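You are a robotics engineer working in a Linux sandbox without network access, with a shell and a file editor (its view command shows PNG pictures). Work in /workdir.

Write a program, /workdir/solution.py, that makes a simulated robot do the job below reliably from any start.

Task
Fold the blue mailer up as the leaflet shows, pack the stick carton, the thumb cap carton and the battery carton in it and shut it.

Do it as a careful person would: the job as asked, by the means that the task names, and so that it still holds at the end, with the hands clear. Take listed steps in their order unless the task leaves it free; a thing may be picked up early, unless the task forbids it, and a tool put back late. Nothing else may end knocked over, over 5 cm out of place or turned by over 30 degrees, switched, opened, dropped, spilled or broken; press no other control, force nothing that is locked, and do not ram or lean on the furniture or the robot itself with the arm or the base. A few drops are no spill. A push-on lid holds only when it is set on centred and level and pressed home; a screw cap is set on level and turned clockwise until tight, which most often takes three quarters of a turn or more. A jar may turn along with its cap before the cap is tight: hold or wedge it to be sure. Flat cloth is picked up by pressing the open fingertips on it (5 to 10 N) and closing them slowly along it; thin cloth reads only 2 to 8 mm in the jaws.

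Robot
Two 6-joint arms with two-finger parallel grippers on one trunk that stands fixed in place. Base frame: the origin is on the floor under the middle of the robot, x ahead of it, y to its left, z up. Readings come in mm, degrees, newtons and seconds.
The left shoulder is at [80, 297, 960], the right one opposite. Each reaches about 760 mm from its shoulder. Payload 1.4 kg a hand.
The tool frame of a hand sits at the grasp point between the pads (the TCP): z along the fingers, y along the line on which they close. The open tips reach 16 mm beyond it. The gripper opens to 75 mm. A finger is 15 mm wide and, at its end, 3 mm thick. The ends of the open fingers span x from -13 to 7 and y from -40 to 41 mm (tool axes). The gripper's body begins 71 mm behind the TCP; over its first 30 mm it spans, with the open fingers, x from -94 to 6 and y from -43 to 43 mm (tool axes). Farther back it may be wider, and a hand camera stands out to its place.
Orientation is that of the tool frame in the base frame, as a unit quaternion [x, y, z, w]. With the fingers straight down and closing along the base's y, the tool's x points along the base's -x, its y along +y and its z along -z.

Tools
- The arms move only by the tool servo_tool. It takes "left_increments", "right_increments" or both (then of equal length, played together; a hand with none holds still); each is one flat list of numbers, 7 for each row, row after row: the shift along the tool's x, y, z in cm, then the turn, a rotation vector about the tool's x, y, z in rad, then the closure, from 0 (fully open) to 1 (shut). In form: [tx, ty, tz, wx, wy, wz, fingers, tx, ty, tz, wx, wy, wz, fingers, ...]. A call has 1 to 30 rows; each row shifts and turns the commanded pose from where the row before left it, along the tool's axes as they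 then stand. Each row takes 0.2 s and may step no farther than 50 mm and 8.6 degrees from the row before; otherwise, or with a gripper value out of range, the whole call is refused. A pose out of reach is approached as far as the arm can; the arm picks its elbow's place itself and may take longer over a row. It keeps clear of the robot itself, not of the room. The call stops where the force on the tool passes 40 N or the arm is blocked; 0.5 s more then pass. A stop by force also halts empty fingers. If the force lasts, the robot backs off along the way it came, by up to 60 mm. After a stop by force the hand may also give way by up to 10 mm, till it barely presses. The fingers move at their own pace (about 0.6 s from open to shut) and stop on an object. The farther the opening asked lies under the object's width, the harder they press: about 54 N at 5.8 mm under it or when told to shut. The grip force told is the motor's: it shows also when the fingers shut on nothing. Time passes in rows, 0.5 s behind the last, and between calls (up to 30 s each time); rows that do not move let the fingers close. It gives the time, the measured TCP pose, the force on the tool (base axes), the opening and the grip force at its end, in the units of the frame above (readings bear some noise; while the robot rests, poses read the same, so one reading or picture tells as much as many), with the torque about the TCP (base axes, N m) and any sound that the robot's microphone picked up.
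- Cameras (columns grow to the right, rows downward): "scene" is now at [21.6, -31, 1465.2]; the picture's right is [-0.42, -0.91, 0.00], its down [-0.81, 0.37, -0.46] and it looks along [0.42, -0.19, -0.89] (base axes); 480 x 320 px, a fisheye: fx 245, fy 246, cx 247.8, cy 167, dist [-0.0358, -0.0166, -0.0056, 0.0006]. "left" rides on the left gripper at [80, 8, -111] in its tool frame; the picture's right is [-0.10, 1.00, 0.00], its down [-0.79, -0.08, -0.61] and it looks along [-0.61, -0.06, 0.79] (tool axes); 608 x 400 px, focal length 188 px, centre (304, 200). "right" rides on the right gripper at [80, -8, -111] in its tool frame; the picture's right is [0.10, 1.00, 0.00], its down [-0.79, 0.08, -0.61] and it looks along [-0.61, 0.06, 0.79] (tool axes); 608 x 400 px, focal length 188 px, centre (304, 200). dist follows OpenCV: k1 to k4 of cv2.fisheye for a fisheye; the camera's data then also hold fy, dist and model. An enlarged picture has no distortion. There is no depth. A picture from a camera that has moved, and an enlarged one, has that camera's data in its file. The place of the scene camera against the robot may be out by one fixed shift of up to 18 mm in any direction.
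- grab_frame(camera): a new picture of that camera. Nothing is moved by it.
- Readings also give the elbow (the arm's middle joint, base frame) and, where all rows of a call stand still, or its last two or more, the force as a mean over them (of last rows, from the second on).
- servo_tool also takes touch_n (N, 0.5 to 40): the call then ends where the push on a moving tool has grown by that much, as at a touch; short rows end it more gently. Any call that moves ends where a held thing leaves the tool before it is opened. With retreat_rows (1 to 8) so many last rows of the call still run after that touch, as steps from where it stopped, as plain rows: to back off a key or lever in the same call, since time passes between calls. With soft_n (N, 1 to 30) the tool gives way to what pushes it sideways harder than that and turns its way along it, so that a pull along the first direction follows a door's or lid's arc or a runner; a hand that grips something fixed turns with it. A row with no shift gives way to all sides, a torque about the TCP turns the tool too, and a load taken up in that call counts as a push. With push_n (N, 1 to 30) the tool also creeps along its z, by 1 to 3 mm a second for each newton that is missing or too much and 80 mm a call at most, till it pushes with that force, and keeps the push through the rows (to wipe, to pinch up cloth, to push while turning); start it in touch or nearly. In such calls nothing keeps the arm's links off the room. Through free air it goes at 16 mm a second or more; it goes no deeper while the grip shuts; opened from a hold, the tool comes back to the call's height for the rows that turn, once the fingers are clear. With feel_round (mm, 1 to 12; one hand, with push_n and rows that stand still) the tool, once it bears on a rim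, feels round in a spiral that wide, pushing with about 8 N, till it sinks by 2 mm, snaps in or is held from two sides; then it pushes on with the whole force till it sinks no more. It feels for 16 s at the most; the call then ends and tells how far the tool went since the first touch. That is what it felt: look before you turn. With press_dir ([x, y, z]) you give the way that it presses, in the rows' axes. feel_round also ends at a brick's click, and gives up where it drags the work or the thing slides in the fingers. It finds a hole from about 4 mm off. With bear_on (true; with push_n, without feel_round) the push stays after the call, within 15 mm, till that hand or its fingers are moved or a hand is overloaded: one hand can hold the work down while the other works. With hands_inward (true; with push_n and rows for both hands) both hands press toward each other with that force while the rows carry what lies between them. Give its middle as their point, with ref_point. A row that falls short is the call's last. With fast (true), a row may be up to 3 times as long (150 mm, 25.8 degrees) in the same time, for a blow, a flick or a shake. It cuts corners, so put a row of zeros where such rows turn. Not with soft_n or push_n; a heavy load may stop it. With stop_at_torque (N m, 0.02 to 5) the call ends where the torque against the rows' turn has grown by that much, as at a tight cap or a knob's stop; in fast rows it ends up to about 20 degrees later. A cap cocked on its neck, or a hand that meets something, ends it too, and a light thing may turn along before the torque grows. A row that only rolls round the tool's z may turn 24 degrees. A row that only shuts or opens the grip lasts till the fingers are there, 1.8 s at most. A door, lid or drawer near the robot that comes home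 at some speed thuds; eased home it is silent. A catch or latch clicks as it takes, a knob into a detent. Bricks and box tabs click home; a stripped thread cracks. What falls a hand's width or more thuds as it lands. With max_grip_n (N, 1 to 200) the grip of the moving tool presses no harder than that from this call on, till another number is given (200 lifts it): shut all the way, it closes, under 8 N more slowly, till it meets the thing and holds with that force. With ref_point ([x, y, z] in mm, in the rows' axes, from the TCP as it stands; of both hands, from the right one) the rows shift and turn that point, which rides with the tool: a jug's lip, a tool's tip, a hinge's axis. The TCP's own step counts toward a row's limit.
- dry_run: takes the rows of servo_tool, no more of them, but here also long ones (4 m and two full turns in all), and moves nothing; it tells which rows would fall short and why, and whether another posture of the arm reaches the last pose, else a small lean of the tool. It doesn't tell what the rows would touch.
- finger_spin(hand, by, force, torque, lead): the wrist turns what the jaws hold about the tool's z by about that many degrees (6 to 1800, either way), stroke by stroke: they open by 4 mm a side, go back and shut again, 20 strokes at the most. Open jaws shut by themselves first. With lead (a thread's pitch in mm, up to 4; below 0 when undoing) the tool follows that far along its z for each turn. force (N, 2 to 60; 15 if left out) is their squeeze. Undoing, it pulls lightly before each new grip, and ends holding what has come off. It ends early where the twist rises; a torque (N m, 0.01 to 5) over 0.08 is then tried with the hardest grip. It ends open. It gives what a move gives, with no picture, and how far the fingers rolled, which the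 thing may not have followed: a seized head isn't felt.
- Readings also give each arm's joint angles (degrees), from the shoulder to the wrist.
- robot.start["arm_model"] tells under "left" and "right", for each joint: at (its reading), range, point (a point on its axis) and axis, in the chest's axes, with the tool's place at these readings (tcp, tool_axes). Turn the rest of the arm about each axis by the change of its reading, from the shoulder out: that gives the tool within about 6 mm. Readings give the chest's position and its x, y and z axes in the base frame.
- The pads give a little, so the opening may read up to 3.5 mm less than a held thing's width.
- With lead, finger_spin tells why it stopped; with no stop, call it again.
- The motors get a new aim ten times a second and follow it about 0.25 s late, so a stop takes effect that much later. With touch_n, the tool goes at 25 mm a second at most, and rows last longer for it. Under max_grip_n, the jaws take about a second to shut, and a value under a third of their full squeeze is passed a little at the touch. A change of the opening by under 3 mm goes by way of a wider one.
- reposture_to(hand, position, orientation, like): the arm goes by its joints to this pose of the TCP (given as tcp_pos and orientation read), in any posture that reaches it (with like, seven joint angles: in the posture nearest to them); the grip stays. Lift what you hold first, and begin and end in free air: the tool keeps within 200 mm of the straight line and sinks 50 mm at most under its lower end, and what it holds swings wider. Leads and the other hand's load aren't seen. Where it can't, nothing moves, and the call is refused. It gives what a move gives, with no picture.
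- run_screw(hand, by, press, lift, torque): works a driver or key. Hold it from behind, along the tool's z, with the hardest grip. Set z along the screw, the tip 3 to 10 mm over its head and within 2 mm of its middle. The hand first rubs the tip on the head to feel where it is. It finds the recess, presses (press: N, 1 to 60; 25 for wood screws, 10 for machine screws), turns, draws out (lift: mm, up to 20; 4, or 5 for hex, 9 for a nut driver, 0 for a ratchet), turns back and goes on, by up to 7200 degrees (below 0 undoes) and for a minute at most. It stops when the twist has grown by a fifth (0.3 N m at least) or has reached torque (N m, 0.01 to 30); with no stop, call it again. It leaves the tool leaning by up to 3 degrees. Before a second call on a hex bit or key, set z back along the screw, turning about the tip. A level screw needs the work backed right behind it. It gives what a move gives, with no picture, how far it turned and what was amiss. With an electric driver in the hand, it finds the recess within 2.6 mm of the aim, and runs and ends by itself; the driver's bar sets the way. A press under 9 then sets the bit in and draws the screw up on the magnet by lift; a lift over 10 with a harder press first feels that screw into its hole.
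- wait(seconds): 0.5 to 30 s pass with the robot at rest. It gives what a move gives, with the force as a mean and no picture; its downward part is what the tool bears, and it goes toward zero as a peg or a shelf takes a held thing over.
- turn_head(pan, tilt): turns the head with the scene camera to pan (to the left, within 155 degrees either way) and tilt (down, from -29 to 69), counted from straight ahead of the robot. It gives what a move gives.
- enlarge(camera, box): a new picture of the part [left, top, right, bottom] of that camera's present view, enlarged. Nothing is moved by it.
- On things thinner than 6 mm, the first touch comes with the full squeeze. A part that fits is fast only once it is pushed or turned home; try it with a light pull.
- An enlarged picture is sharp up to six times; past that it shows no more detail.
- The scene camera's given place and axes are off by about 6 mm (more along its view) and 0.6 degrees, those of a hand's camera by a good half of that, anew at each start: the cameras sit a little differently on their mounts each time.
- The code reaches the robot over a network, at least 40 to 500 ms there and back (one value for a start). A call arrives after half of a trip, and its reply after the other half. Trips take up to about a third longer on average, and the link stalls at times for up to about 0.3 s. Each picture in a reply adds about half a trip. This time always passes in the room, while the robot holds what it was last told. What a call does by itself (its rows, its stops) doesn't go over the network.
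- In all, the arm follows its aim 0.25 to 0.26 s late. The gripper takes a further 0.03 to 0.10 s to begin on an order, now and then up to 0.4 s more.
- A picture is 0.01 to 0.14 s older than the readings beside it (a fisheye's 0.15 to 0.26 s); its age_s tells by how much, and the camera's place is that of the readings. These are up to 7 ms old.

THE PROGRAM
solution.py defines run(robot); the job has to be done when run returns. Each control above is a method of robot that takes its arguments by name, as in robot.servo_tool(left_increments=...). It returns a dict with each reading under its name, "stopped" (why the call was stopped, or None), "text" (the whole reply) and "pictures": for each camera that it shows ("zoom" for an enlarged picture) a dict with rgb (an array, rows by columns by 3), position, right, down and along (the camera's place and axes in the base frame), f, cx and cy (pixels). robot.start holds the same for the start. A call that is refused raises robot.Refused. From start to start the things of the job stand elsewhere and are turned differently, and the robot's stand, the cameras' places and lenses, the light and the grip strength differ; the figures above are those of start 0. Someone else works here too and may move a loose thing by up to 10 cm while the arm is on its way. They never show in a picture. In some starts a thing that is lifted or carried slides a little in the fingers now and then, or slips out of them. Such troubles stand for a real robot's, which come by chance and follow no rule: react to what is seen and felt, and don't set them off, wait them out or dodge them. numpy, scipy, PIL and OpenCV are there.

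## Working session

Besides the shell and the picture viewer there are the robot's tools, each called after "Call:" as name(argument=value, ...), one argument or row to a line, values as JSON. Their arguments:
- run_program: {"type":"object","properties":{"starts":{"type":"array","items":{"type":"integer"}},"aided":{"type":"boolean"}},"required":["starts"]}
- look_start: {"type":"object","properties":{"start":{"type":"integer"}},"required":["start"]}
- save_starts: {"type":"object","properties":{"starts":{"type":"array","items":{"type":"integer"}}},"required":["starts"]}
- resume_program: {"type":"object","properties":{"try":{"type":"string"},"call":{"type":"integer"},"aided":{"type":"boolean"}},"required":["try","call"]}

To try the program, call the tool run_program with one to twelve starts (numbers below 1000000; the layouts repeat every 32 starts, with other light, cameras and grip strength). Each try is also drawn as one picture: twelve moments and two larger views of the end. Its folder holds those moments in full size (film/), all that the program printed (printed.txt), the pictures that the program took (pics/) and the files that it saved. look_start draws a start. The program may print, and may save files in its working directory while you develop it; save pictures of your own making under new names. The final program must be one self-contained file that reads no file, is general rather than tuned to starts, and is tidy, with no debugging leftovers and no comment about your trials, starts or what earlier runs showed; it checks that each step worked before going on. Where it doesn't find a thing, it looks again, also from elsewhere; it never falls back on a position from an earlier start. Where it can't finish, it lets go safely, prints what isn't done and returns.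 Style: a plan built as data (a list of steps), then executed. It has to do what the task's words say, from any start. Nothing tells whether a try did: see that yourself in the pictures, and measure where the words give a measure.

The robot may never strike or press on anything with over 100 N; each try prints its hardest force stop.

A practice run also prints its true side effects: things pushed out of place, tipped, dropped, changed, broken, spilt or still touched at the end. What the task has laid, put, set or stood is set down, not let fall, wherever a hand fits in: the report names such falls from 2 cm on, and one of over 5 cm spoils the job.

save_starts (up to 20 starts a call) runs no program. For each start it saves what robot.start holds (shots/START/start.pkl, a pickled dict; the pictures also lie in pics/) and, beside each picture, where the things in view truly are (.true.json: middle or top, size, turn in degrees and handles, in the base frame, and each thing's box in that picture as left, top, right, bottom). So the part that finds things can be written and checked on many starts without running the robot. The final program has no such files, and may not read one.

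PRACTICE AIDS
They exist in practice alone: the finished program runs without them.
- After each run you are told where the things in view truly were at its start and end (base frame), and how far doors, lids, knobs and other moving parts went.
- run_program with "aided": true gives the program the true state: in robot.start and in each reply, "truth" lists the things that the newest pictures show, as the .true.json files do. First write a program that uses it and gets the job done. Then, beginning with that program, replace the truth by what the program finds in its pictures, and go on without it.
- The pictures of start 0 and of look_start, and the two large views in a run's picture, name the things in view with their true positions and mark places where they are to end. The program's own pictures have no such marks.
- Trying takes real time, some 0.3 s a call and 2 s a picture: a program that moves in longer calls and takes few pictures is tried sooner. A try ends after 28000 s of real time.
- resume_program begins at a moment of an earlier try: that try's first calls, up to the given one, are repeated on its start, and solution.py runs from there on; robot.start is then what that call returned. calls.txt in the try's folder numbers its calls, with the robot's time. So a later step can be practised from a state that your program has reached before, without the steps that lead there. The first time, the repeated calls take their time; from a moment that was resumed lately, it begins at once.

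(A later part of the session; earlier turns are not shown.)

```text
truly, parts that move: blue mailer front wall turns from 90 (shut) to 0 (open) degrees: 0 at the start, -50.1 to 156.6 on the way, 91.1 at the end; blue mailer left front ear turns from 90 (shut) to 0 (open) degrees: -0 at the start, -57.1 to 163.5 on the way, 90 at the end; blue mailer left outer wall turns from 90 (shut) to 0 (open) degrees: -0 at the start, -2.9 to 90.3 on the way, 89.6 at the end; blue mailer right front ear turns from 90 (shut) to 0 (open) degrees: -0 at the start, -57.1 to 163.6 on the way, 89.5 at the end; blue mailer left wall top turns from 90 (shut) to 0 (open) degrees: -0 at the start, -0 to 98.4 on the way, 89 at the end; blue mailer back wall turns from 90 (shut) to 0 (open) degrees: -0 at the start, -1.9 to 139.3 on the way, 91.1 at the end; blue mailer right outer wall turns from 90 (shut) to 0 (open) degrees: -0 at the start, -1.3 to 90.3 on the way, 89.7 at the end; blue mailer left back ear turns from 90 (shut) to 0 (open) degrees: 0 at the start, -2.2 to 137 on the way, 89.5 at the end
27 shut the lid its check failed

start 87: the program ran to its end; ended at 1185 s after 419 calls; force stops 0; side effects: none; picture: runs/104_start87/film.png
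truly, at the start (base frame, mm): blue mailer middle [428.0, 58.0, 741.0], turned -94.0 degrees; stick carton middle [598.0, -206.0, 748.0], turned 13.0 degrees; blue mailer inside top [432.0, 57.0, 743.0], turned -94.0 degrees; thumb cap carton middle [719.0, -97.0, 748.0], turned -44.0 degrees; battery carton middle [499.0, -183.0, 748.0], turned -138.0 degrees; blue mailer front wall middle [341.0, 64.0, 741.0], turned to -0.0 degrees (shut 90.0, open 0.0); blue mailer left front ear middle [350.0, 171.0, 741.0], turned to -0.0 degrees (shut 90.0, open 0.0); blue mailer right front ear middle [335.0, -44.0, 741.0], turned to -0.0 degrees (shut 90.0, open 0.0); blue mailer left outer wall middle [437.0, 181.0, 741.0], turned to -0.0 degrees (shut 90.0, open 0.0); blue mailer right inner wall middle [413.0, -143.0, 741.0], turned to -0.0 degrees (shut 90.0, open 0.0); blue mailer right outer wall middle [419.0, -66.0, 741.0], turned to -0.0 degrees (shut 90.0, open 0.0); blue mailer left wall top middle [440.0, 220.0, 741.0], turned to -0.0 degrees (shut 90.0, open 0.0); blue mailer right wall top middle [416.0, -105.0, 741.0], turned to -0.0 degrees (shut 90.0, open 0.0); blue mailer back wall middle [515.0, 51.0, 741.0], turned to -0.0 degrees (shut 90.0, open 0.0); blue mailer left back ear middle [521.0, 159.0, 741.0], turned to 0.0 degrees (shut 90.0, open 0.0); blue mailer left inner wall middle [442.0, 258.0, 741.0], turned to -0.0 degrees (shut 90.0, open 0.0)
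truly, at the end (base frame, mm): blue mailer middle [407.0, 15.0, 741.0], turned -89.0 degrees; blue mailer inside top [411.0, 15.0, 743.0], turned -89.0 degrees; thumb cap carton middle [418.0, 17.0, 768.0], turned 1.0 degrees; blue mailer right wall top middle [408.0, -70.0, 813.0], turned to 80.9 degrees (shut 90.0, open 0.0); blue mailer right lid wing middle [405.0, -59.0, 820.0], turned to 97.3 degrees (shut 90.0, open 0.0); blue mailer right outer wall middle [408.0, -74.0, 777.0], turned to 89.7 degrees (shut 90.0, open 0.0); blue mailer right inner wall middle [408.0, -67.0, 779.0], turned to 98.5 degrees (shut 90.0, open 0.0); blue mailer right back ear middle [437.0, -70.0, 776.0], turned to 89.5 degrees (shut 90.0, open 0.0); blue mailer right front ear middle [380.0, -71.0, 775.0], turned to 89.5 degrees (shut 90.0, open 0.0); blue mailer lid middle [419.0, 15.0, 841.0], turned to 55.5 degrees (shut 90.0, open 0.0); blue mailer tuck flap middle [346.0, 14.0, 867.0], turned to 39.7 degrees (shut 90.0, open 0.0); blue mailer back wall middle [459.0, 16.0, 777.0], turned to 89.3 degrees (shut 90.0, open 0.0); blue mailer front wall middle [356.0, 14.0, 777.0], turned to 91.1 degrees (shut 90.0, open 0.0); blue mailer left lid wing middle [404.0, 89.0, 820.0], turned to 97.1 degrees (shut 90.0, open 0.0); blue mailer left wall top middle [406.0, 100.0, 812.0], turned to 93.9 degrees (shut 90.0, open 0.0); blue mailer left inner wall middle [406.0, 96.0, 777.0], turned to 85.5 degrees (shut 90.0, open 0.0)
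truly, parts that move: blue mailer front wall turns from 90 (shut) to 0 (open) degrees: -0 at the start, -49.6 to 150.4 on the way, 91.1 at the end; blue mailer left front ear turns from 90 (shut) to 0 (open) degrees: -0 at the start, -35 to 162.6 on the way, 90 at the end; blue mailer right front ear turns from 90 (shut) to 0 (open) degrees: -0 at the start, -35 to 159.2 on the way, 89.5 at the end; blue mailer left outer wall turns from 90 (shut) to 0 (open) degrees: -0 at the start, -2.9 to 90.4 on the way, 89.6 at the end; blue mailer right inner wall turns from 90 (shut) to 0 (open) degrees: -0 at the start, -1.5 to 109.9 on the way, 98.5 at the end; blue mailer right outer wall turns from 90 (shut) to 0 (open) degrees: -0 at the start, -2.9 to 90.3 on the way, 89.7 at the end; blue mailer left wall top turns from 90 (shut) to 0 (open) degrees: -0 at the start, -0 to 98.1 on the way, 93.9 at the end; blue mailer right wall top turns from 90 (shut) to 0 (open) degrees: -0 at the start, -1.5 to 99.1 on the way, 80.9 at the end
27 shut the lid its check failed

start 83: the program ran to its end; ended at 1568 s after 562 calls; force stops 1, the hardest at 40 N; side effects: none; picture: runs/104_start83/film.png
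truly, at the start (base frame, mm): blue mailer middle [413.0, 85.0, 741.0], turned 85.0 degrees; stick carton middle [335.0, -257.0, 748.0], turned 106.0 degrees; blue mailer inside top [409.0, 85.0, 743.0], turned 85.0 degrees; thumb cap carton middle [460.0, -231.0, 748.0], turned 177.0 degrees; battery carton middle [562.0, -211.0, 748.0], turned -49.0 degrees; blue mailer lid middle [241.0, 100.0, 741.0], turned to -0.0 degrees (shut 90.0, open 0.0); blue mailer left lid wing middle [233.0, -2.0, 741.0], turned to 0.0 degrees (shut 90.0, open 0.0); blue mailer back wall middle [326.0, 93.0, 741.0], turned to -0.0 degrees (shut 90.0, open 0.0); blue mailer left back ear middle [318.0, -15.0, 741.0], turned to 0.0 degrees (shut 90.0, open 0.0); blue mailer left inner wall middle [395.0, -115.0, 741.0], turned to -0.0 degrees (shut 90.0, open 0.0); blue mailer tuck flap middle [160.0, 108.0, 741.0], turned to -0.0 degrees (shut 90.0, open 0.0); blue mailer right lid wing middle [251.0, 203.0, 741.0], turned to 0.0 degrees (shut 90.0, open 0.0); blue mailer left wall top middle [399.0, -77.0, 741.0], turned to -0.0 degrees (shut 90.0, open 0.0); blue mailer right back ear middle [337.0, 200.0, 741.0], turned to 0.0 degrees (shut 90.0, open 0.0); blue mailer left outer wall middle [402.0, -39.0, 741.0], turned to -0.0 degrees (shut 90.0, open 0.0); blue mailer right outer wall middle [424.0, 209.0, 741.0], turned to -0.0 degrees (shut 90.0, open 0.0)
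truly, at the end (base frame, mm): blue mailer middle [408.0, 19.0, 741.0], turned -89.0 degrees; blue mailer inside top [412.0, 19.0, 743.0], turned -89.0 degrees; blue mailer right wall top middle [410.0, -66.0, 813.0], turned to 79.5 degrees (shut 90.0, open 0.0); blue mailer right lid wing middle [406.0, -56.0, 819.0], turned to 95.3 degrees (shut 90.0, open 0.0); blue mailer right outer wall middle [411.0, -70.0, 777.0], turned to 89.7 degrees (shut 90.0, open 0.0); blue mailer right inner wall middle [410.0, -63.0, 779.0], turned to 99.8 degrees (shut 90.0, open 0.0); blue mailer right back ear middle [439.0, -66.0, 775.0], turned to 89.5 degrees (shut 90.0, open 0.0); blue mailer right front ear middle [382.0, -67.0, 775.0], turned to 89.5 degrees (shut 90.0, open 0.0); blue mailer lid middle [418.0, 19.0, 841.0], turned to 55.0 degrees (shut 90.0, open 0.0); blue mailer tuck flap middle [345.0, 17.0, 863.0], turned to 44.0 degrees (shut 90.0, open 0.0); blue mailer back wall middle [459.0, 20.0, 777.0], turned to 90.8 degrees (shut 90.0, open 0.0); blue mailer front wall middle [358.0, 18.0, 777.0], turned to 91.1 degrees (shut 90.0, open 0.0); blue mailer left lid wing middle [402.0, 92.0, 819.0], turned to 96.9 degrees (shut 90.0, open 0.0); blue mailer left wall top middle [406.0, 104.0, 813.0], turned to 84.2 degrees (shut 90.0, open 0.0); blue mailer left inner wall middle [406.0, 100.0, 779.0], turned to 95.2 degrees (shut 90.0, open 0.0); yellow lead middle [352.0, 374.0, 743.0]
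truly, parts that move: blue mailer lid turns from 90 (shut) to 0 (open) degrees: -0 at the start, -36.6 to 88.3 on the way, 55 at the end; blue mailer left lid wing turns from 90 (shut) to 0 (open) degrees: 0 at the start, 0 to 165.7 on the way, 96.9 at the end; blue mailer back wall turns from 90 (shut) to 0 (open) degrees: -0 at the start, -0.1 to 138.8 on the way, 90.8 at the end; blue mailer left back ear turns from 90 (shut) to 0 (open) degrees: 0 at the start, -1 to 137.3 on the way, 89.5 at the end; blue mailer left inner wall turns from 90 (shut) to 0 (open) degrees: -0 at the start, -0 to 110.2 on the way, 95.2 at the end; blue mailer tuck flap turns from 90 (shut) to 0 (open) degrees: -0 at the start, -0 to 108.9 on the way, 44 at the end; blue mailer right lid wing turns from 90 (shut) to 0 (open) degrees: 0 at the start, 0 to 166.3 on the way, 95.3 at the end; blue mailer left wall top turns from 90 (shut) to 0 (open) degrees: -0 at the start, -0 to 97.6 on the way, 84.2 at the end
27 shut the lid its check failed

start 66: the program ran to its end; ended at 1191 s after 376 calls; force stops 0; side effects: none; picture: runs/104_start66/film.png
truly, at the start (base frame, mm): blue mailer middle [444.0, 132.0, 741.0], turned -72.0 degrees; stick carton middle [403.0, -184.0, 748.0], turned -81.0 degrees; blue mailer inside top [447.0, 133.0, 743.0], turned -72.0 degrees; thumb cap carton middle [689.0, -179.0, 748.0], turned -20.0 degrees; battery carton middle [508.0, -178.0, 748.0], turned -49.0 degrees; blue mailer front wall middle [361.0, 106.0, 741.0], turned to -0.0 degrees (shut 90.0, open 0.0); blue mailer left front ear middle [330.0, 209.0, 741.0], turned to -0.0 degrees (shut 90.0, open 0.0); blue mailer right front ear middle [394.0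, 3.0, 741.0], turned to -0.0 degrees (shut 90.0, open 0.0); blue mailer left outer wall middle [406.0, 250.0, 741.0], turned to -0.0 degrees (shut 90.0, open 0.0); blue mailer right inner wall middle [504.0, -60.0, 741.0], turned to -0.0 degrees (shut 90.0, open 0.0); blue mailer left wall top middle [395.0, 287.0, 741.0], turned to -0.0 degrees (shut 90.0, open 0.0); blue mailer right wall top middle [493.0, -23.0, 741.0], turned to -0.0 degrees (shut 90.0, open 0.0); blue mailer right outer wall middle [481.0, 14.0, 741.0], turned to -0.0 degrees (shut 90.0, open 0.0); blue mailer left inner wall middle [383.0, 323.0, 741.0], turned to -0.0 degrees (shut 90.0, open 0.0); blue mailer back wall middle [527.0, 158.0, 741.0], turned to -0.0 degrees (shut 90.0, open 0.0); blue mailer left back ear middle [493.0, 260.0, 741.0], turned to 0.0 degrees (shut 90.0, open 0.0)
truly, at the end (base frame, mm): blue mailer middle [403.0, 1.0, 741.0], turned -91.0 degrees; blue mailer inside top [407.0, 1.0, 743.0], turned -91.0 degrees; thumb cap carton middle [413.0, -1.0, 768.0], turned 0.0 degrees; blue mailer right wall top middle [402.0, -84.0, 813.0], turned to 82.5 degrees (shut 90.0, open 0.0); blue mailer right lid wing middle [397.0, -73.0, 818.0], turned to 95.7 degrees (shut 90.0, open 0.0); blue mailer right outer wall middle [402.0, -88.0, 777.0], turned to 89.7 degrees (shut 90.0, open 0.0); blue mailer right inner wall middle [402.0, -80.0, 779.0], turned to 96.8 degrees (shut 90.0, open 0.0); blue mailer right back ear middle [430.0, -84.0, 775.0], turned to 89.5 degrees (shut 90.0, open 0.0); blue mailer right front ear middle [374.0, -84.0, 775.0], turned to 89.5 degrees (shut 90.0, open 0.0); blue mailer lid middle [412.0, 1.0, 840.0], turned to 55.0 degrees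 (shut 90.0, open 0.0); blue mailer tuck flap middle [340.0, 2.0, 861.0], turned to 47.5 degrees (shut 90.0, open 0.0); blue mailer back wall middle [454.0, 0.0, 777.0], turned to 91.1 degrees (shut 90.0, open 0.0); blue mailer front wall middle [352.0, 2.0, 777.0], turned to 91.1 degrees (shut 90.0, open 0.0); blue mailer left lid wing middle [399.0, 75.0, 818.0], turned to 96.6 degrees (shut 90.0, open 0.0); blue mailer left wall top middle [404.0, 86.0, 812.0], turned to 94.0 degrees (shut 90.0, open 0.0); blue mailer left inner wall middle [404.0, 82.0, 777.0], turned to 85.5 degrees (shut 90.0, open 0.0)
truly, parts that move: blue mailer front wall turns from 90 (shut) to 0 (open) degrees: -0 at the start, -46.7 to 150.2 on the way, 91.1 at the end; blue mailer left front ear turns from 90 (shut) to 0 (open) degrees: -0 at the start, -34.3 to 162.7 on the way, 90 at the end; blue mailer right front ear turns from 90 (shut) to 0 (open) degrees: -0 at the start, -34.3 to 164.6 on the way, 89.5 at the end; blue mailer left outer wall turns from 90 (shut) to 0 (open) degrees: -0 at the start, -3.5 to 90.4 on the way, 89.6 at the end; blue mailer right inner wall turns from 90 (shut) to 0 (open) degrees: -0 at the start, -1.6 to 110.1 on the way, 96.8 at the end; blue mailer left wall top turns from 90 (shut) to 0 (open) degrees: -0 at the start, -0 to 98.5 on the way, 94 at the end; blue mailer right wall top turns from 90 (shut) to 0 (open) degrees: -0 at the start, -1.7 to 99 on the way, 82.5 at the end; blue mailer right outer wall turns from 90 (shut) to 0 (open) degrees: -0 at the start, -2.8 to 90.3 on the way, 89.7 at the end
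27 shut the lid its check failed

start 70: the program ran to its end; ended at 764 s after 308 calls; force stops 0; side effects: spares box right back ear is still touched; picture: runs/104_start70/film.png
truly, at the start (base frame, mm): blue mailer middle [380.0, 134.0, 741.0], turned -91.0 degrees; stick carton middle [285.0, -150.0, 748.0], turned 59.0 degrees; blue mailer inside top [384.0, 134.0, 743.0], turned -91.0 degrees; thumb cap carton middle [395.0, -153.0, 748.0], turned -24.0 degrees; battery carton middle [471.0, -156.0, 748.0], turned -118.0 degrees; blue mailer front wall middle [293.0, 136.0, 741.0], turned to 0.0 degrees (shut 90.0, open 0.0); blue mailer right front ear middle [293.0, 28.0, 741.0], turned to -0.0 degrees (shut 90.0, open 0.0); blue mailer left front ear middle [296.0, 243.0, 741.0], turned to -0.0 degrees (shut 90.0, open 0.0); blue mailer right outer wall middle [378.0, 10.0, 741.0], turned to -0.0 degrees (shut 90.0, open 0.0); blue mailer right inner wall middle [377.0, -66.0, 741.0], turned to -0.0 degrees (shut 90.0, open 0.0); blue mailer left outer wall middle [382.0, 258.0, 741.0], turned to -0.0 degrees (shut 90.0, open 0.0); blue mailer back wall middle [467.0, 133.0, 741.0], turned to -0.0 degrees (shut 90.0, open 0.0); blue mailer right wall top middle [378.0, -28.0, 741.0], turned to -0.0 degrees (shut 90.0, open 0.0); blue mailer left wall top middle [382.0, 297.0, 741.0], turned to -0.0 degrees (shut 90.0, open 0.0); blue mailer right back ear middle [464.0, 26.0, 741.0], turned to 0.0 degrees (shut 90.0, open 0.0); blue mailer left back ear middle [467.0, 241.0, 741.0], turned to 0.0 degrees (shut 90.0, open 0.0)
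truly, at the end (base frame, mm): blue mailer middle [402.0, 6.0, 742.0], turned -82.0 degrees; stick carton middle [521.0, -203.0, 748.0], turned 0.0 degrees; blue mailer inside top [406.0, 6.0, 743.0], turned -82.0 degrees; thumb cap carton middle [532.0, -129.0, 748.0], turned 2.0 degrees; battery carton middle [581.0, -200.0, 748.0], turned 180.0 degrees; blue mailer right back ear middle [441.0, -74.0, 775.0], turned to 92.1 degrees (shut 90.0, open 0.0); blue mailer right front ear middle [382.0, -82.0, 778.0], turned to 93.1 degrees (shut 90.0, open 0.0); blue mailer left inner wall middle [388.0, 105.0, 814.0], turned to 72.5 degrees (shut 90.0, open 0.0); blue mailer left lid wing middle [438.0, 115.0, 862.0], turned to -1.4 degrees (shut 90.0, open 0.0); blue mailer right outer wall middle [419.0, -117.0, 742.0], turned to 0.3 degrees (shut 90.0, open 0.0); blue mailer right lid wing middle [465.0, -90.0, 862.0], turned to 0.7 degrees (shut 90.0, open 0.0); blue mailer left wall top middle [384.0, 138.0, 800.0], turned to 38.6 degrees (shut 90.0, open 0.0); blue mailer left front ear middle [358.0, 85.0, 778.0], turned to 89.7 degrees (shut 90.0, open 0.0); blue mailer back wall middle [452.0, 13.0, 777.0], turned to 91.2 degrees (shut 90.0, open 0.0); blue mailer right wall top middle [425.0, -156.0, 742.0], turned to 0.8 degrees (shut 90.0, open 0.0); blue mailer left back ear middle [418.0, 94.0, 775.0], turned to 88.3 degrees (shut 90.0, open 0.0)
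truly, parts that move: blue mailer front wall turns from 90 (shut) to 0 (open) degrees: 0 at the start, -49.9 to 155.5 on the way, 83.9 at the end; blue mailer right front ear turns from 90 (shut) to 0 (open) degrees: -0 at the start, -53.4 to 161.3 on the way, 93.1 at the end; blue mailer left front ear turns from 90 (shut) to 0 (open) degrees: -0 at the start, -53.4 to 166 on the way, 89.7 at the end; blue mailer right outer wall turns from 90 (shut) to 0 (open) degrees: -0 at the start, -2.9 to 4.1 on the way, 0.3 at the end; blue mailer right inner wall turns from 90 (shut) to 0 (open) degrees: -0 at the start, -0 to 1.1 on the way, 1 at the end; blue mailer left outer wall turns from 90 (shut) to 0 (open) degrees: -0 at the start, -2.9 to 90.4 on the way, 50.6 at the end; blue mailer back wall turns from 90 (shut) to 0 (open) degrees: -0 at the start, -0.1 to 139.1 on the way, 91.2 at the end; blue mailer right wall top turns from 90 (shut) to 0 (open) degrees: -0 at the start, -0 to 1.4 on the way, 0.8 at the end
15 roll the left wall over its check failed

start 76: the program ran to its end; ended at 152 s after 76 calls; force stops 0; side effects: none; picture: runs/104_start76/film.png
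truly, at the start (base frame, mm): blue mailer middle [430.0, 195.0, 741.0], turned -113.0 degrees; stick carton middle [386.0, -99.0, 748.0], turned 133.0 degrees; blue mailer inside top [433.0, 193.0, 743.0], turned -113.0 degrees; thumb cap carton middle [559.0, -161.0, 748.0], turned -96.0 degrees; battery carton middle [500.0, -63.0, 748.0], turned 16.0 degrees; blue mailer front wall middle [350.0, 229.0, 741.0], turned to 0.0 degrees (shut 90.0, open 0.0); blue mailer right front ear middle [309.0, 129.0, 741.0], turned to -0.0 degrees (shut 90.0, open 0.0); blue mailer right outer wall middle [381.0, 81.0, 741.0], turned to -0.0 degrees (shut 90.0, open 0.0); blue mailer left front ear middle [393.0, 327.0, 741.0], turned to -0.0 degrees (shut 90.0, open 0.0); blue mailer right wall top middle [366.0, 45.0, 741.0], turned to -0.0 degrees (shut 90.0, open 0.0); blue mailer back wall middle [510.0, 161.0, 741.0], turned to -0.0 degrees (shut 90.0, open 0.0); blue mailer left outer wall middle [478.0, 309.0, 741.0], turned to -0.0 degrees (shut 90.0, open 0.0); blue mailer right back ear middle [466.0, 62.0, 741.0], turned to 0.0 degrees (shut 90.0, open 0.0); blue mailer right inner wall middle [351.0, 10.0, 741.0], turned to -0.0 degrees (shut 90.0, open 0.0); blue mailer left wall top middle [493.0, 345.0, 741.0], turned to -0.0 degrees (shut 90.0, open 0.0); blue mailer left back ear middle [550.0, 261.0, 741.0], turned to 0.0 degrees (shut 90.0, open 0.0)
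truly, at the end (base frame, mm): blue mailer middle [430.0, 195.0, 741.0], turned -113.0 degrees; stick carton middle [386.0, -99.0, 748.0], turned 133.0 degrees; blue mailer inside top [433.0, 193.0, 743.0], turned -113.0 degrees; thumb cap carton middle [559.0, -161.0, 748.0], turned -96.0 degrees; battery carton middle [500.0, -63.0, 748.0], turned 16.0 degrees; yellow lead middle [401.0, 474.0, 743.0]; blue mailer left front ear middle [393.0, 327.0, 741.0], turned to -0.0 degrees (shut 90.0, open 0.0); blue mailer front wall middle [350.0, 229.0, 741.0], turned to 0.0 degrees (shut 90.0, open 0.0); black lead middle [401.0, 568.0, 743.0]; yellow plug middle [473.0, 451.0, 746.0], turned -90.0 degrees; blue mailer left outer wall middle [478.0, 309.0, 741.0], turned to -0.0 degrees (shut 90.0, open 0.0); blue mailer left wall top middle [493.0, 345.0, 741.0], turned to -0.0 degrees (shut 90.0, open 0.0); blue mailer left inner wall middle [508.0, 380.0, 741.0], turned to -0.0 degrees (shut 90.0, open 0.0); blue mailer right front ear middle [309.0, 129.0, 741.0], turned to -0.0 degrees (shut 90.0, open 0.0); blue mailer left back ear middle [550.0, 261.0, 741.0], turned to 0.0 degrees (shut 90.0, open 0.0); blue mailer right outer wall middle [381.0, 81.0, 741.0], turned to -0.0 degrees (shut 90.0, open 0.0)
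truly, parts that move: blue mailer front wall turns from 90 (shut) to 0 (open) degrees: 0 at the start, 0 to 0 on the way, 0 at the end; blue mailer right front ear turns from 90 (shut) to 0 (open) degrees: -0 at the start, -0 to -0 on the way, -0 at the end; blue mailer right outer wall turns from 90 (shut) to 0 (open) degrees: -0 at the start, -0 to -0 on the way, -0 at the end; blue mailer left front ear turns from 90 (shut) to 0 (open) degrees: -0 at the start, -0 to -0 on the way, -0 at the end; blue mailer right wall top turns from 90 (shut) to 0 (open) degrees: -0 at the start, -0 to -0 on the way, -0 at the end; blue mailer back wall turns from 90 (shut) to 0 (open) degrees: -0 at the start, -0 to -0 on the way, -0 at the end; blue mailer left outer wall turns from 90 (shut) to 0 (open) degrees: -0 at the start, -0 to -0 on the way, -0 at the end; blue mailer right back ear turns from 90 (shut) to 0 (open) degrees: 0 at the start, 0 to 0 on the way, 0 at the end
2 clear the cartons away the stick carton is not in sight

start 88: the program ran to its end; ended at 1148 s after 358 calls; force stops 0; side effects: none; picture: runs/104_start88/film.png
truly, at the start (base frame, mm): blue mailer middle [421.0, 73.0, 741.0], turned -86.0 degrees; stick carton middle [550.0, -221.0, 748.0], turned 175.0 degrees; blue mailer inside top [425.0, 73.0, 743.0], turned -86.0 degrees; thumb cap carton middle [675.0, -197.0, 748.0], turned -25.0 degrees; battery carton middle [584.0, -152.0, 748.0], turned -33.0 degrees; blue mailer left front ear middle [328.0, 174.0, 741.0], turned to -0.0 degrees (shut 90.0, open 0.0); blue mailer front wall middle [334.0, 66.0, 741.0], turned to -0.0 degrees (shut 90.0, open 0.0); blue mailer left outer wall middle [412.0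, 196.0, 741.0], turned to -0.0 degrees (shut 90.0, open 0.0); blue mailer left wall top middle [409.0, 235.0, 741.0], turned to -0.0 degrees (shut 90.0, open 0.0); blue mailer right inner wall middle [436.0, -127.0, 741.0], turned to -0.0 degrees (shut 90.0, open 0.0); blue mailer right front ear middle [344.0, -41.0, 741.0], turned to -0.0 degrees (shut 90.0, open 0.0); blue mailer left inner wall middle [406.0, 273.0, 741.0], turned to -0.0 degrees (shut 90.0, open 0.0); blue mailer right wall top middle [433.0, -90.0, 741.0], turned to -0.0 degrees (shut 90.0, open 0.0); blue mailer left back ear middle [498.0, 187.0, 741.0], turned to 0.0 degrees (shut 90.0, open 0.0); blue mailer back wall middle [508.0, 79.0, 741.0], turned to -0.0 degrees (shut 90.0, open 0.0); blue mailer right outer wall middle [430.0, -51.0, 741.0], turned to -0.0 degrees (shut 90.0, open 0.0)
truly, at the end (base frame, mm): blue mailer middle [406.0, 11.0, 741.0], turned -90.0 degrees; blue mailer inside top [410.0, 11.0, 743.0], turned -90.0 degrees; battery carton middle [402.0, -16.0, 751.0], turned 1.0 degrees; blue mailer right wall top middle [407.0, -74.0, 813.0], turned to 82.1 degrees (shut 90.0, open 0.0); blue mailer right lid wing middle [403.0, -62.0, 819.0], turned to 97.7 degrees (shut 90.0, open 0.0); blue mailer right outer wall middle [407.0, -77.0, 777.0], turned to 89.7 degrees (shut 90.0, open 0.0); blue mailer right inner wall middle [407.0, -70.0, 779.0], turned to 97.3 degrees (shut 90.0, open 0.0); blue mailer right back ear middle [435.0, -73.0, 775.0], turned to 89.5 degrees (shut 90.0, open 0.0); blue mailer lid middle [417.0, 12.0, 841.0], turned to 55.1 degrees (shut 90.0, open 0.0); blue mailer tuck flap middle [344.0, 11.0, 863.0], turned to 45.6 degrees (shut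 90.0, open 0.0); blue mailer back wall middle [458.0, 12.0, 777.0], turned to 90.1 degrees (shut 90.0, open 0.0); blue mailer front wall middle [355.0, 11.0, 777.0], turned to 91.1 degrees (shut 90.0, open 0.0); blue mailer left lid wing middle [402.0, 85.0, 819.0], turned to 96.7 degrees (shut 90.0, open 0.0); blue mailer left wall top middle [406.0, 97.0, 812.0], turned to 91.0 degrees (shut 90.0, open 0.0); blue mailer left inner wall middle [406.0, 93.0, 778.0], turned to 88.5 degrees (shut 90.0, open 0.0); blue mailer left back ear middle [434.0, 97.0, 775.0], turned to 89.5 degrees (shut 90.0, open 0.0)
truly, parts that move: blue mailer left front ear turns from 90 (shut) to 0 (open) degrees: -0 at the start, -46 to 161.9 on the way, 89.9 at the end; blue mailer front wall turns from 90 (shut) to 0 (open) degrees: -0 at the start, -49.7 to 153.3 on the way, 91.1 at the end; blue mailer left outer wall turns from 90 (shut) to 0 (open) degrees: -0 at the start, -2.9 to 90.4 on the way, 89.6 at the end; blue mailer left wall top turns from 90 (shut) to 0 (open) degrees: -0 at the start, -0 to 98.5 on the way, 91 at the end; blue mailer right inner wall turns from 90 (shut) to 0 (open) degrees: -0 at the start, -1.6 to 109.9 on the way, 97.3 at the end; blue mailer right front ear turns from 90 (shut) to 0 (open) degrees: -0 at the start, -46 to 160 on the way, 89.5 at the end; blue mailer left inner wall turns from 90 (shut) to 0 (open) degrees: -0 at the start, -0 to 110.3 on the way, 88.5 at the end; blue mailer right wall top turns from 90 (shut) to 0 (open) degrees: -0 at the start, -1.6 to 99.1 on the way, 82.1 at the end
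27 shut the lid its check failed

start 91: the program ran to its end; ended at 1230 s after 431 calls; force stops 0; side effects: none; picture: runs/104_start91/film.png
truly, at the start (base frame, mm): blue mailer middle [427.0, 248.0, 741.0], turned -109.0 degrees; stick carton middle [460.0, 25.0, 748.0], turned -155.0 degrees; blue mailer inside top [431.0, 247.0, 743.0], turned -109.0 degrees; thumb cap carton middle [567.0, 18.0, 748.0], turned 48.0 degrees; battery carton middle [610.0, -68.0, 748.0], turned -140.0 degrees; blue mailer front wall middle [345.0, 276.0, 741.0], turned to 0.0 degrees (shut 90.0, open 0.0); blue mailer right front ear middle [311.0, 174.0, 741.0], turned to -0.0 degrees (shut 90.0, open 0.0); blue mailer right outer wall middle [386.0, 131.0, 741.0], turned to -0.0 degrees (shut 90.0, open 0.0); blue mailer left front ear middle [382.0, 378.0, 741.0], turned to -0.0 degrees (shut 90.0, open 0.0); blue mailer right wall top middle [373.0, 94.0, 741.0], turned to -0.0 degrees (shut 90.0, open 0.0); blue mailer left outer wall middle [468.0, 365.0, 741.0], turned to -0.0 degrees (shut 90.0, open 0.0); blue mailer right inner wall middle [361.0, 58.0, 741.0], turned to -0.0 degrees (shut 90.0, open 0.0); blue mailer back wall middle [509.0, 219.0, 741.0], turned to -0.0 degrees (shut 90.0, open 0.0); blue mailer right back ear middle [472.0, 118.0, 741.0], turned to 0.0 degrees (shut 90.0, open 0.0); blue mailer left wall top middle [481.0, 402.0, 741.0], turned to -0.0 degrees (shut 90.0, open 0.0); blue mailer left back ear middle [543.0, 321.0, 741.0], turned to 0.0 degrees (shut 90.0, open 0.0)
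truly, at the end (base frame, mm): blue mailer middle [410.0, 19.0, 741.0], turned -91.0 degrees; stick carton middle [403.0, 44.0, 751.0], turned 180.0 degrees; blue mailer inside top [414.0, 18.0, 743.0], turned -91.0 degrees; thumb cap carton middle [419.0, 17.0, 768.0], turned -1.0 degrees; battery carton middle [414.0, -9.0, 751.0], turned 180.0 degrees; blue mailer right wall top middle [409.0, -67.0, 813.0], turned to 81.2 degrees (shut 90.0, open 0.0); blue mailer right lid wing middle [408.0, -55.0, 820.0], turned to 97.8 degrees (shut 90.0, open 0.0); blue mailer right outer wall middle [409.0, -70.0, 777.0], turned to 89.7 degrees (shut 90.0, open 0.0); blue mailer right inner wall middle [409.0, -63.0, 779.0], turned to 98.1 degrees (shut 90.0, open 0.0); blue mailer right back ear middle [439.0, -67.0, 776.0], turned to 89.4 degrees (shut 90.0, open 0.0); blue mailer lid middle [424.0, 18.0, 842.0], turned to 56.4 degrees (shut 90.0, open 0.0); blue mailer tuck flap middle [352.0, 20.0, 870.0], turned to 37.4 degrees (shut 90.0, open 0.0); blue mailer back wall middle [463.0, 18.0, 777.0], turned to 87.8 degrees (shut 90.0, open 0.0); blue mailer front wall middle [359.0, 19.0, 777.0], turned to 91.1 degrees (shut 90.0, open 0.0); blue mailer left lid wing middle [411.0, 93.0, 820.0], turned to 95.2 degrees (shut 90.0, open 0.0); blue mailer left wall top middle [412.0, 104.0, 812.0], turned to 90.9 degrees (shut 90.0, open 0.0)
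truly, parts that move: blue mailer front wall turns from 90 (shut) to 0 (open) degrees: 0 at the start, -47.5 to 150.3 on the way, 91.1 at the end; blue mailer right front ear turns from 90 (shut) to 0 (open) degrees: -0 at the start, -34.7 to 163.1 on the way, 89.5 at the end; blue mailer right outer wall turns from 90 (shut) to 0 (open) degrees: -0 at the start, -2.6 to 90.3 on the way, 89.7 at the end; blue mailer left front ear turns from 90 (shut) to 0 (open) degrees: -0 at the start, -34.7 to 161.8 on the way, 90 at the end; blue mailer right wall top turns from 90 (shut) to 0 (open) degrees: -0 at the start, -1.5 to 99.1 on the way, 81.2 at the end; blue mailer left outer wall turns from 90 (shut) to 0 (open) degrees: -0 at the start, -3.4 to 90.4 on the way, 89.6 at the end; blue mailer right inner wall turns from 90 (shut) to 0 (open) degrees: -0 at the start, -1.5 to 108.4 on the way, 98.1 at the end; blue mailer back wall turns from 90 (shut) to 0 (open) degrees: -0 at the start, -0.1 to 138.7 on the way, 87.8 at the end
27 shut the lid its check failed

start 92: the program ran to its end; ended at 1223 s after 431 calls; force stops 0; side effects: none; picture: runs/104_start92/film.png
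truly, at the start (base frame, mm): blue mailer middle [379.0, -10.0, 741.0], turned -117.0 degrees; stick carton middle [379.0, -297.0, 748.0], turned -154.0 degrees; blue mailer inside top [382.0, -12.0, 743.0], turned -117.0 degrees; thumb cap carton middle [402.0, -218.0, 748.0], turned 8.0 degrees; battery carton middle [288.0, -263.0, 748.0], turned 10.0 degrees; blue mailer front wall middle [302.0, 30.0, 741.0], turned to 0.0 degrees (shut 90.0, open 0.0); blue mailer right front ear middle [254.0, -67.0, 741.0], turned to -0.0 degrees (shut 90.0, open 0.0); blue mailer right inner wall middle [287.0, -188.0, 741.0], turned to -0.0 degrees (shut 90.0, open 0.0); blue mailer right outer wall middle [322.0, -120.0, 741.0], turned to -0.0 degrees (shut 90.0, open 0.0); blue mailer right wall top middle [305.0, -155.0, 741.0], turned to -0.0 degrees (shut 90.0, open 0.0); blue mailer left front ear middle [352.0, 125.0, 741.0], turned to -0.0 degrees (shut 90.0, open 0.0); blue mailer left outer wall middle [435.0, 101.0, 741.0], turned to -0.0 degrees (shut 90.0, open 0.0); blue mailer back wall middle [456.0, -49.0, 741.0], turned to -0.0 degrees (shut 90.0, open 0.0); blue mailer right back ear middle [406.0, -145.0, 741.0], turned to 0.0 degrees (shut 90.0, open 0.0); blue mailer left wall top middle [453.0, 135.0, 741.0], turned to -0.0 degrees (shut 90.0, open 0.0); blue mailer left back ear middle [504.0, 47.0, 741.0], turned to 0.0 degrees (shut 90.0, open 0.0)
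truly, at the end (base frame, mm): blue mailer middle [412.0, 16.0, 741.0], turned -90.0 degrees; blue mailer inside top [416.0, 16.0, 743.0], turned -90.0 degrees; blue mailer right wall top middle [411.0, -69.0, 813.0], turned to 83.9 degrees (shut 90.0, open 0.0); blue mailer right lid wing middle [406.0, -57.0, 819.0], turned to 99.2 degrees (shut 90.0, open 0.0); blue mailer right outer wall middle [411.0, -73.0, 777.0], turned to 89.6 degrees (shut 90.0, open 0.0); blue mailer right inner wall middle [411.0, -65.0, 779.0], turned to 95.5 degrees (shut 90.0, open 0.0); blue mailer right back ear middle [439.0, -69.0, 775.0], turned to 89.5 degrees (shut 90.0, open 0.0); blue mailer lid middle [421.0, 16.0, 841.0], turned to 54.3 degrees (shut 90.0, open 0.0); blue mailer tuck flap middle [349.0, 17.0, 863.0], turned to 46.2 degrees (shut 90.0, open 0.0); blue mailer front wall middle [361.0, 16.0, 777.0], turned to 91.1 degrees (shut 90.0, open 0.0); blue mailer back wall middle [463.0, 16.0, 777.0], turned to 91.1 degrees (shut 90.0, open 0.0); blue mailer left lid wing middle [408.0, 90.0, 819.0], turned to 96.6 degrees (shut 90.0, open 0.0); yellow lead middle [351.0, 374.0, 743.0]; blue mailer left wall top middle [413.0, 101.0, 812.0], turned to 93.9 degrees (shut 90.0, open 0.0); black lead middle [351.0, 468.0, 743.0]; blue mailer left inner wall middle [413.0, 97.0, 777.0], turned to 85.5 degrees (shut 90.0, open 0.0)
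truly, parts that move: blue mailer front wall turns from 90 (shut) to 0 (open) degrees: 0 at the start, -51.5 to 148.9 on the way, 91.1 at the end; blue mailer right front ear turns from 90 (shut) to 0 (open) degrees: -0 at the start, -29 to 162.7 on the way, 89.5 at the end; blue mailer right inner wall turns from 90 (shut) to 0 (open) degrees: -0 at the start, -1.6 to 112.6 on the way, 95.5 at the end; blue mailer right outer wall turns from 90 (shut) to 0 (open) degrees: -0 at the start, -2.9 to 90.3 on the way, 89.6 at the end; blue mailer right wall top turns from 90 (shut) to 0 (open) degrees: -0 at the start, -1.6 to 99.3 on the way, 83.9 at the end; blue mailer left front ear turns from 90 (shut) to 0 (open) degrees: -0 at the start, -29 to 165 on the way, 89.8 at the end; blue mailer left outer wall turns from 90 (shut) to 0 (open) degrees: -0 at the start, -2.9 to 90.4 on the way, 89.6 at the end; blue mailer back wall turns from 90 (shut) to 0 (open) degrees: -0 at the start, -0.1 to 139.5 on the way, 91.1 at the end
27 shut the lid its check failed

start 94: the program ran to its end; ended at 1335 s after 421 calls; force stops 0; side effects: none; picture: runs/104_start94/film.png
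truly, at the start (base frame, mm): blue mailer middle [437.0, 244.0, 741.0], turned -99.0 degrees; stick carton middle [326.0, -33.0, 748.0], turned -120.0 degrees; blue mailer inside top [441.0, 244.0, 743.0], turned -99.0 degrees; thumb cap carton middle [558.0, -14.0, 748.0], turned -172.0 degrees; battery carton middle [427.0, -78.0, 748.0], turned 103.0 degrees; blue mailer front wall middle [351.0, 258.0, 741.0], turned to 0.0 degrees (shut 90.0, open 0.0); blue mailer right front ear middle [335.0, 152.0, 741.0], turned to -0.0 degrees (shut 90.0, open 0.0); blue mailer right outer wall middle [417.0, 122.0, 741.0], turned to -0.0 degrees (shut 90.0, open 0.0); blue mailer left front ear middle [370.0, 364.0, 741.0], turned to -0.0 degrees (shut 90.0, open 0.0); blue mailer right wall top middle [411.0, 83.0, 741.0], turned to -0.0 degrees (shut 90.0, open 0.0); blue mailer right inner wall middle [405.0, 46.0, 741.0], turned to -0.0 degrees (shut 90.0, open 0.0); blue mailer back wall middle [523.0, 230.0, 741.0], turned to -0.0 degrees (shut 90.0, open 0.0); blue mailer left outer wall middle [457.0, 367.0, 741.0], turned to -0.0 degrees (shut 90.0, open 0.0); blue mailer right back ear middle [504.0, 124.0, 741.0], turned to 0.0 degrees (shut 90.0, open 0.0); blue mailer left wall top middle [463.0, 405.0, 741.0], turned to -0.0 degrees (shut 90.0, open 0.0); blue mailer left back ear middle [538.0, 337.0, 741.0], turned to 0.0 degrees (shut 90.0, open 0.0)
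truly, at the end (base frame, mm): blue mailer middle [440.0, 55.0, 741.0], turned -94.0 degrees; stick carton middle [432.0, 90.0, 751.0], turned 175.0 degrees; blue mailer inside top [444.0, 55.0, 743.0], turned -94.0 degrees; thumb cap carton middle [449.0, 67.0, 768.0], turned -179.0 degrees; battery carton middle [423.0, 36.0, 751.0], turned -7.0 degrees; blue mailer right wall top middle [433.0, -30.0, 813.0], turned to 83.0 degrees (shut 90.0, open 0.0); blue mailer right lid wing middle [429.0, -18.0, 819.0], turned to 96.8 degrees (shut 90.0, open 0.0); blue mailer right outer wall middle [433.0, -33.0, 777.0], turned to 89.7 degrees (shut 90.0, open 0.0); blue mailer right inner wall middle [433.0, -26.0, 779.0], turned to 96.4 degrees (shut 90.0, open 0.0); blue mailer right back ear middle [461.0, -32.0, 775.0], turned to 89.5 degrees (shut 90.0, open 0.0); blue mailer right front ear middle [405.0, -27.0, 775.0], turned to 89.9 degrees (shut 90.0, open 0.0); blue mailer lid middle [449.0, 55.0, 841.0], turned to 54.1 degrees (shut 90.0, open 0.0); blue mailer tuck flap middle [377.0, 60.0, 864.0], turned to 44.3 degrees (shut 90.0, open 0.0); blue mailer back wall middle [490.0, 52.0, 777.0], turned to 91.1 degrees (shut 90.0, open 0.0); blue mailer front wall middle [389.0, 59.0, 777.0], turned to 91.1 degrees (shut 90.0, open 0.0); blue mailer left lid wing middle [440.0, 130.0, 819.0], turned to 96.5 degrees (shut 90.0, open 0.0)
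truly, parts that move: blue mailer front wall turns from 90 (shut) to 0 (open) degrees: 0 at the start, -48.9 to 150.3 on the way, 91.1 at the end; blue mailer right front ear turns from 90 (shut) to 0 (open) degrees: -0 at the start, -34.7 to 162 on the way, 89.9 at the end; blue mailer right outer wall turns from 90 (shut) to 0 (open) degrees: -0 at the start, -2 to 90.3 on the way, 89.7 at the end; blue mailer left front ear turns from 90 (shut) to 0 (open) degrees: -0 at the start, -34.7 to 164.6 on the way, 90 at the end; blue mailer right wall top turns from 90 (shut) to 0 (open) degrees: -0 at the start, -1.6 to 98.7 on the way, 83 at the end; blue mailer right inner wall turns from 90 (shut) to 0 (open) degrees: -0 at the start, -1.6 to 112.8 on the way, 96.4 at the end; blue mailer back wall turns from 90 (shut) to 0 (open) degrees: -0 at the start, -0 to 139 on the way, 91.1 at the end; blue mailer left outer wall turns from 90 (shut) to 0 (open) degrees: -0 at the start, -3.2 to 90.3 on the way, 89.6 at the end
27 shut the lid its check failed
```

```bash
cd /workdir; ls; wc -l src/*; ls runs | tail -20; nproc
```

```text
__pycache__
cal.pkl
dev
dryb.pkl
ds.py
e1.py
e2.py
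e3.py
ed.py
ev.py
f.png
fake.py
keep
last.sh
lay.txt
m.png
mk.sh
mont.py
old
pics
rect.png
rect_raw.png
rep.py
runs
shots
solution.py
src
start0
x
x1.py
x2.py
x3.py
zs.sh
  107 src/dbg.py
  153 src/p0_geom.py
  223 src/p1_arm.py
  380 src/p2_vision.py
   44 src/p3_calib.py
  214 src/p4_job.py
  343 src/p5_flat.py
  499 src/p6_fold.py
  113 src/p7_plan.py
 2076 total
101_start22
101_start25
101_start29
101_start3
101_start31
101_start9
102_start1
103_start9
104_start64
104_start66
104_start68
104_start70
104_start76
104_start81
104_start83
104_start87
104_start88
104_start91
104_start92
104_start94
2
```

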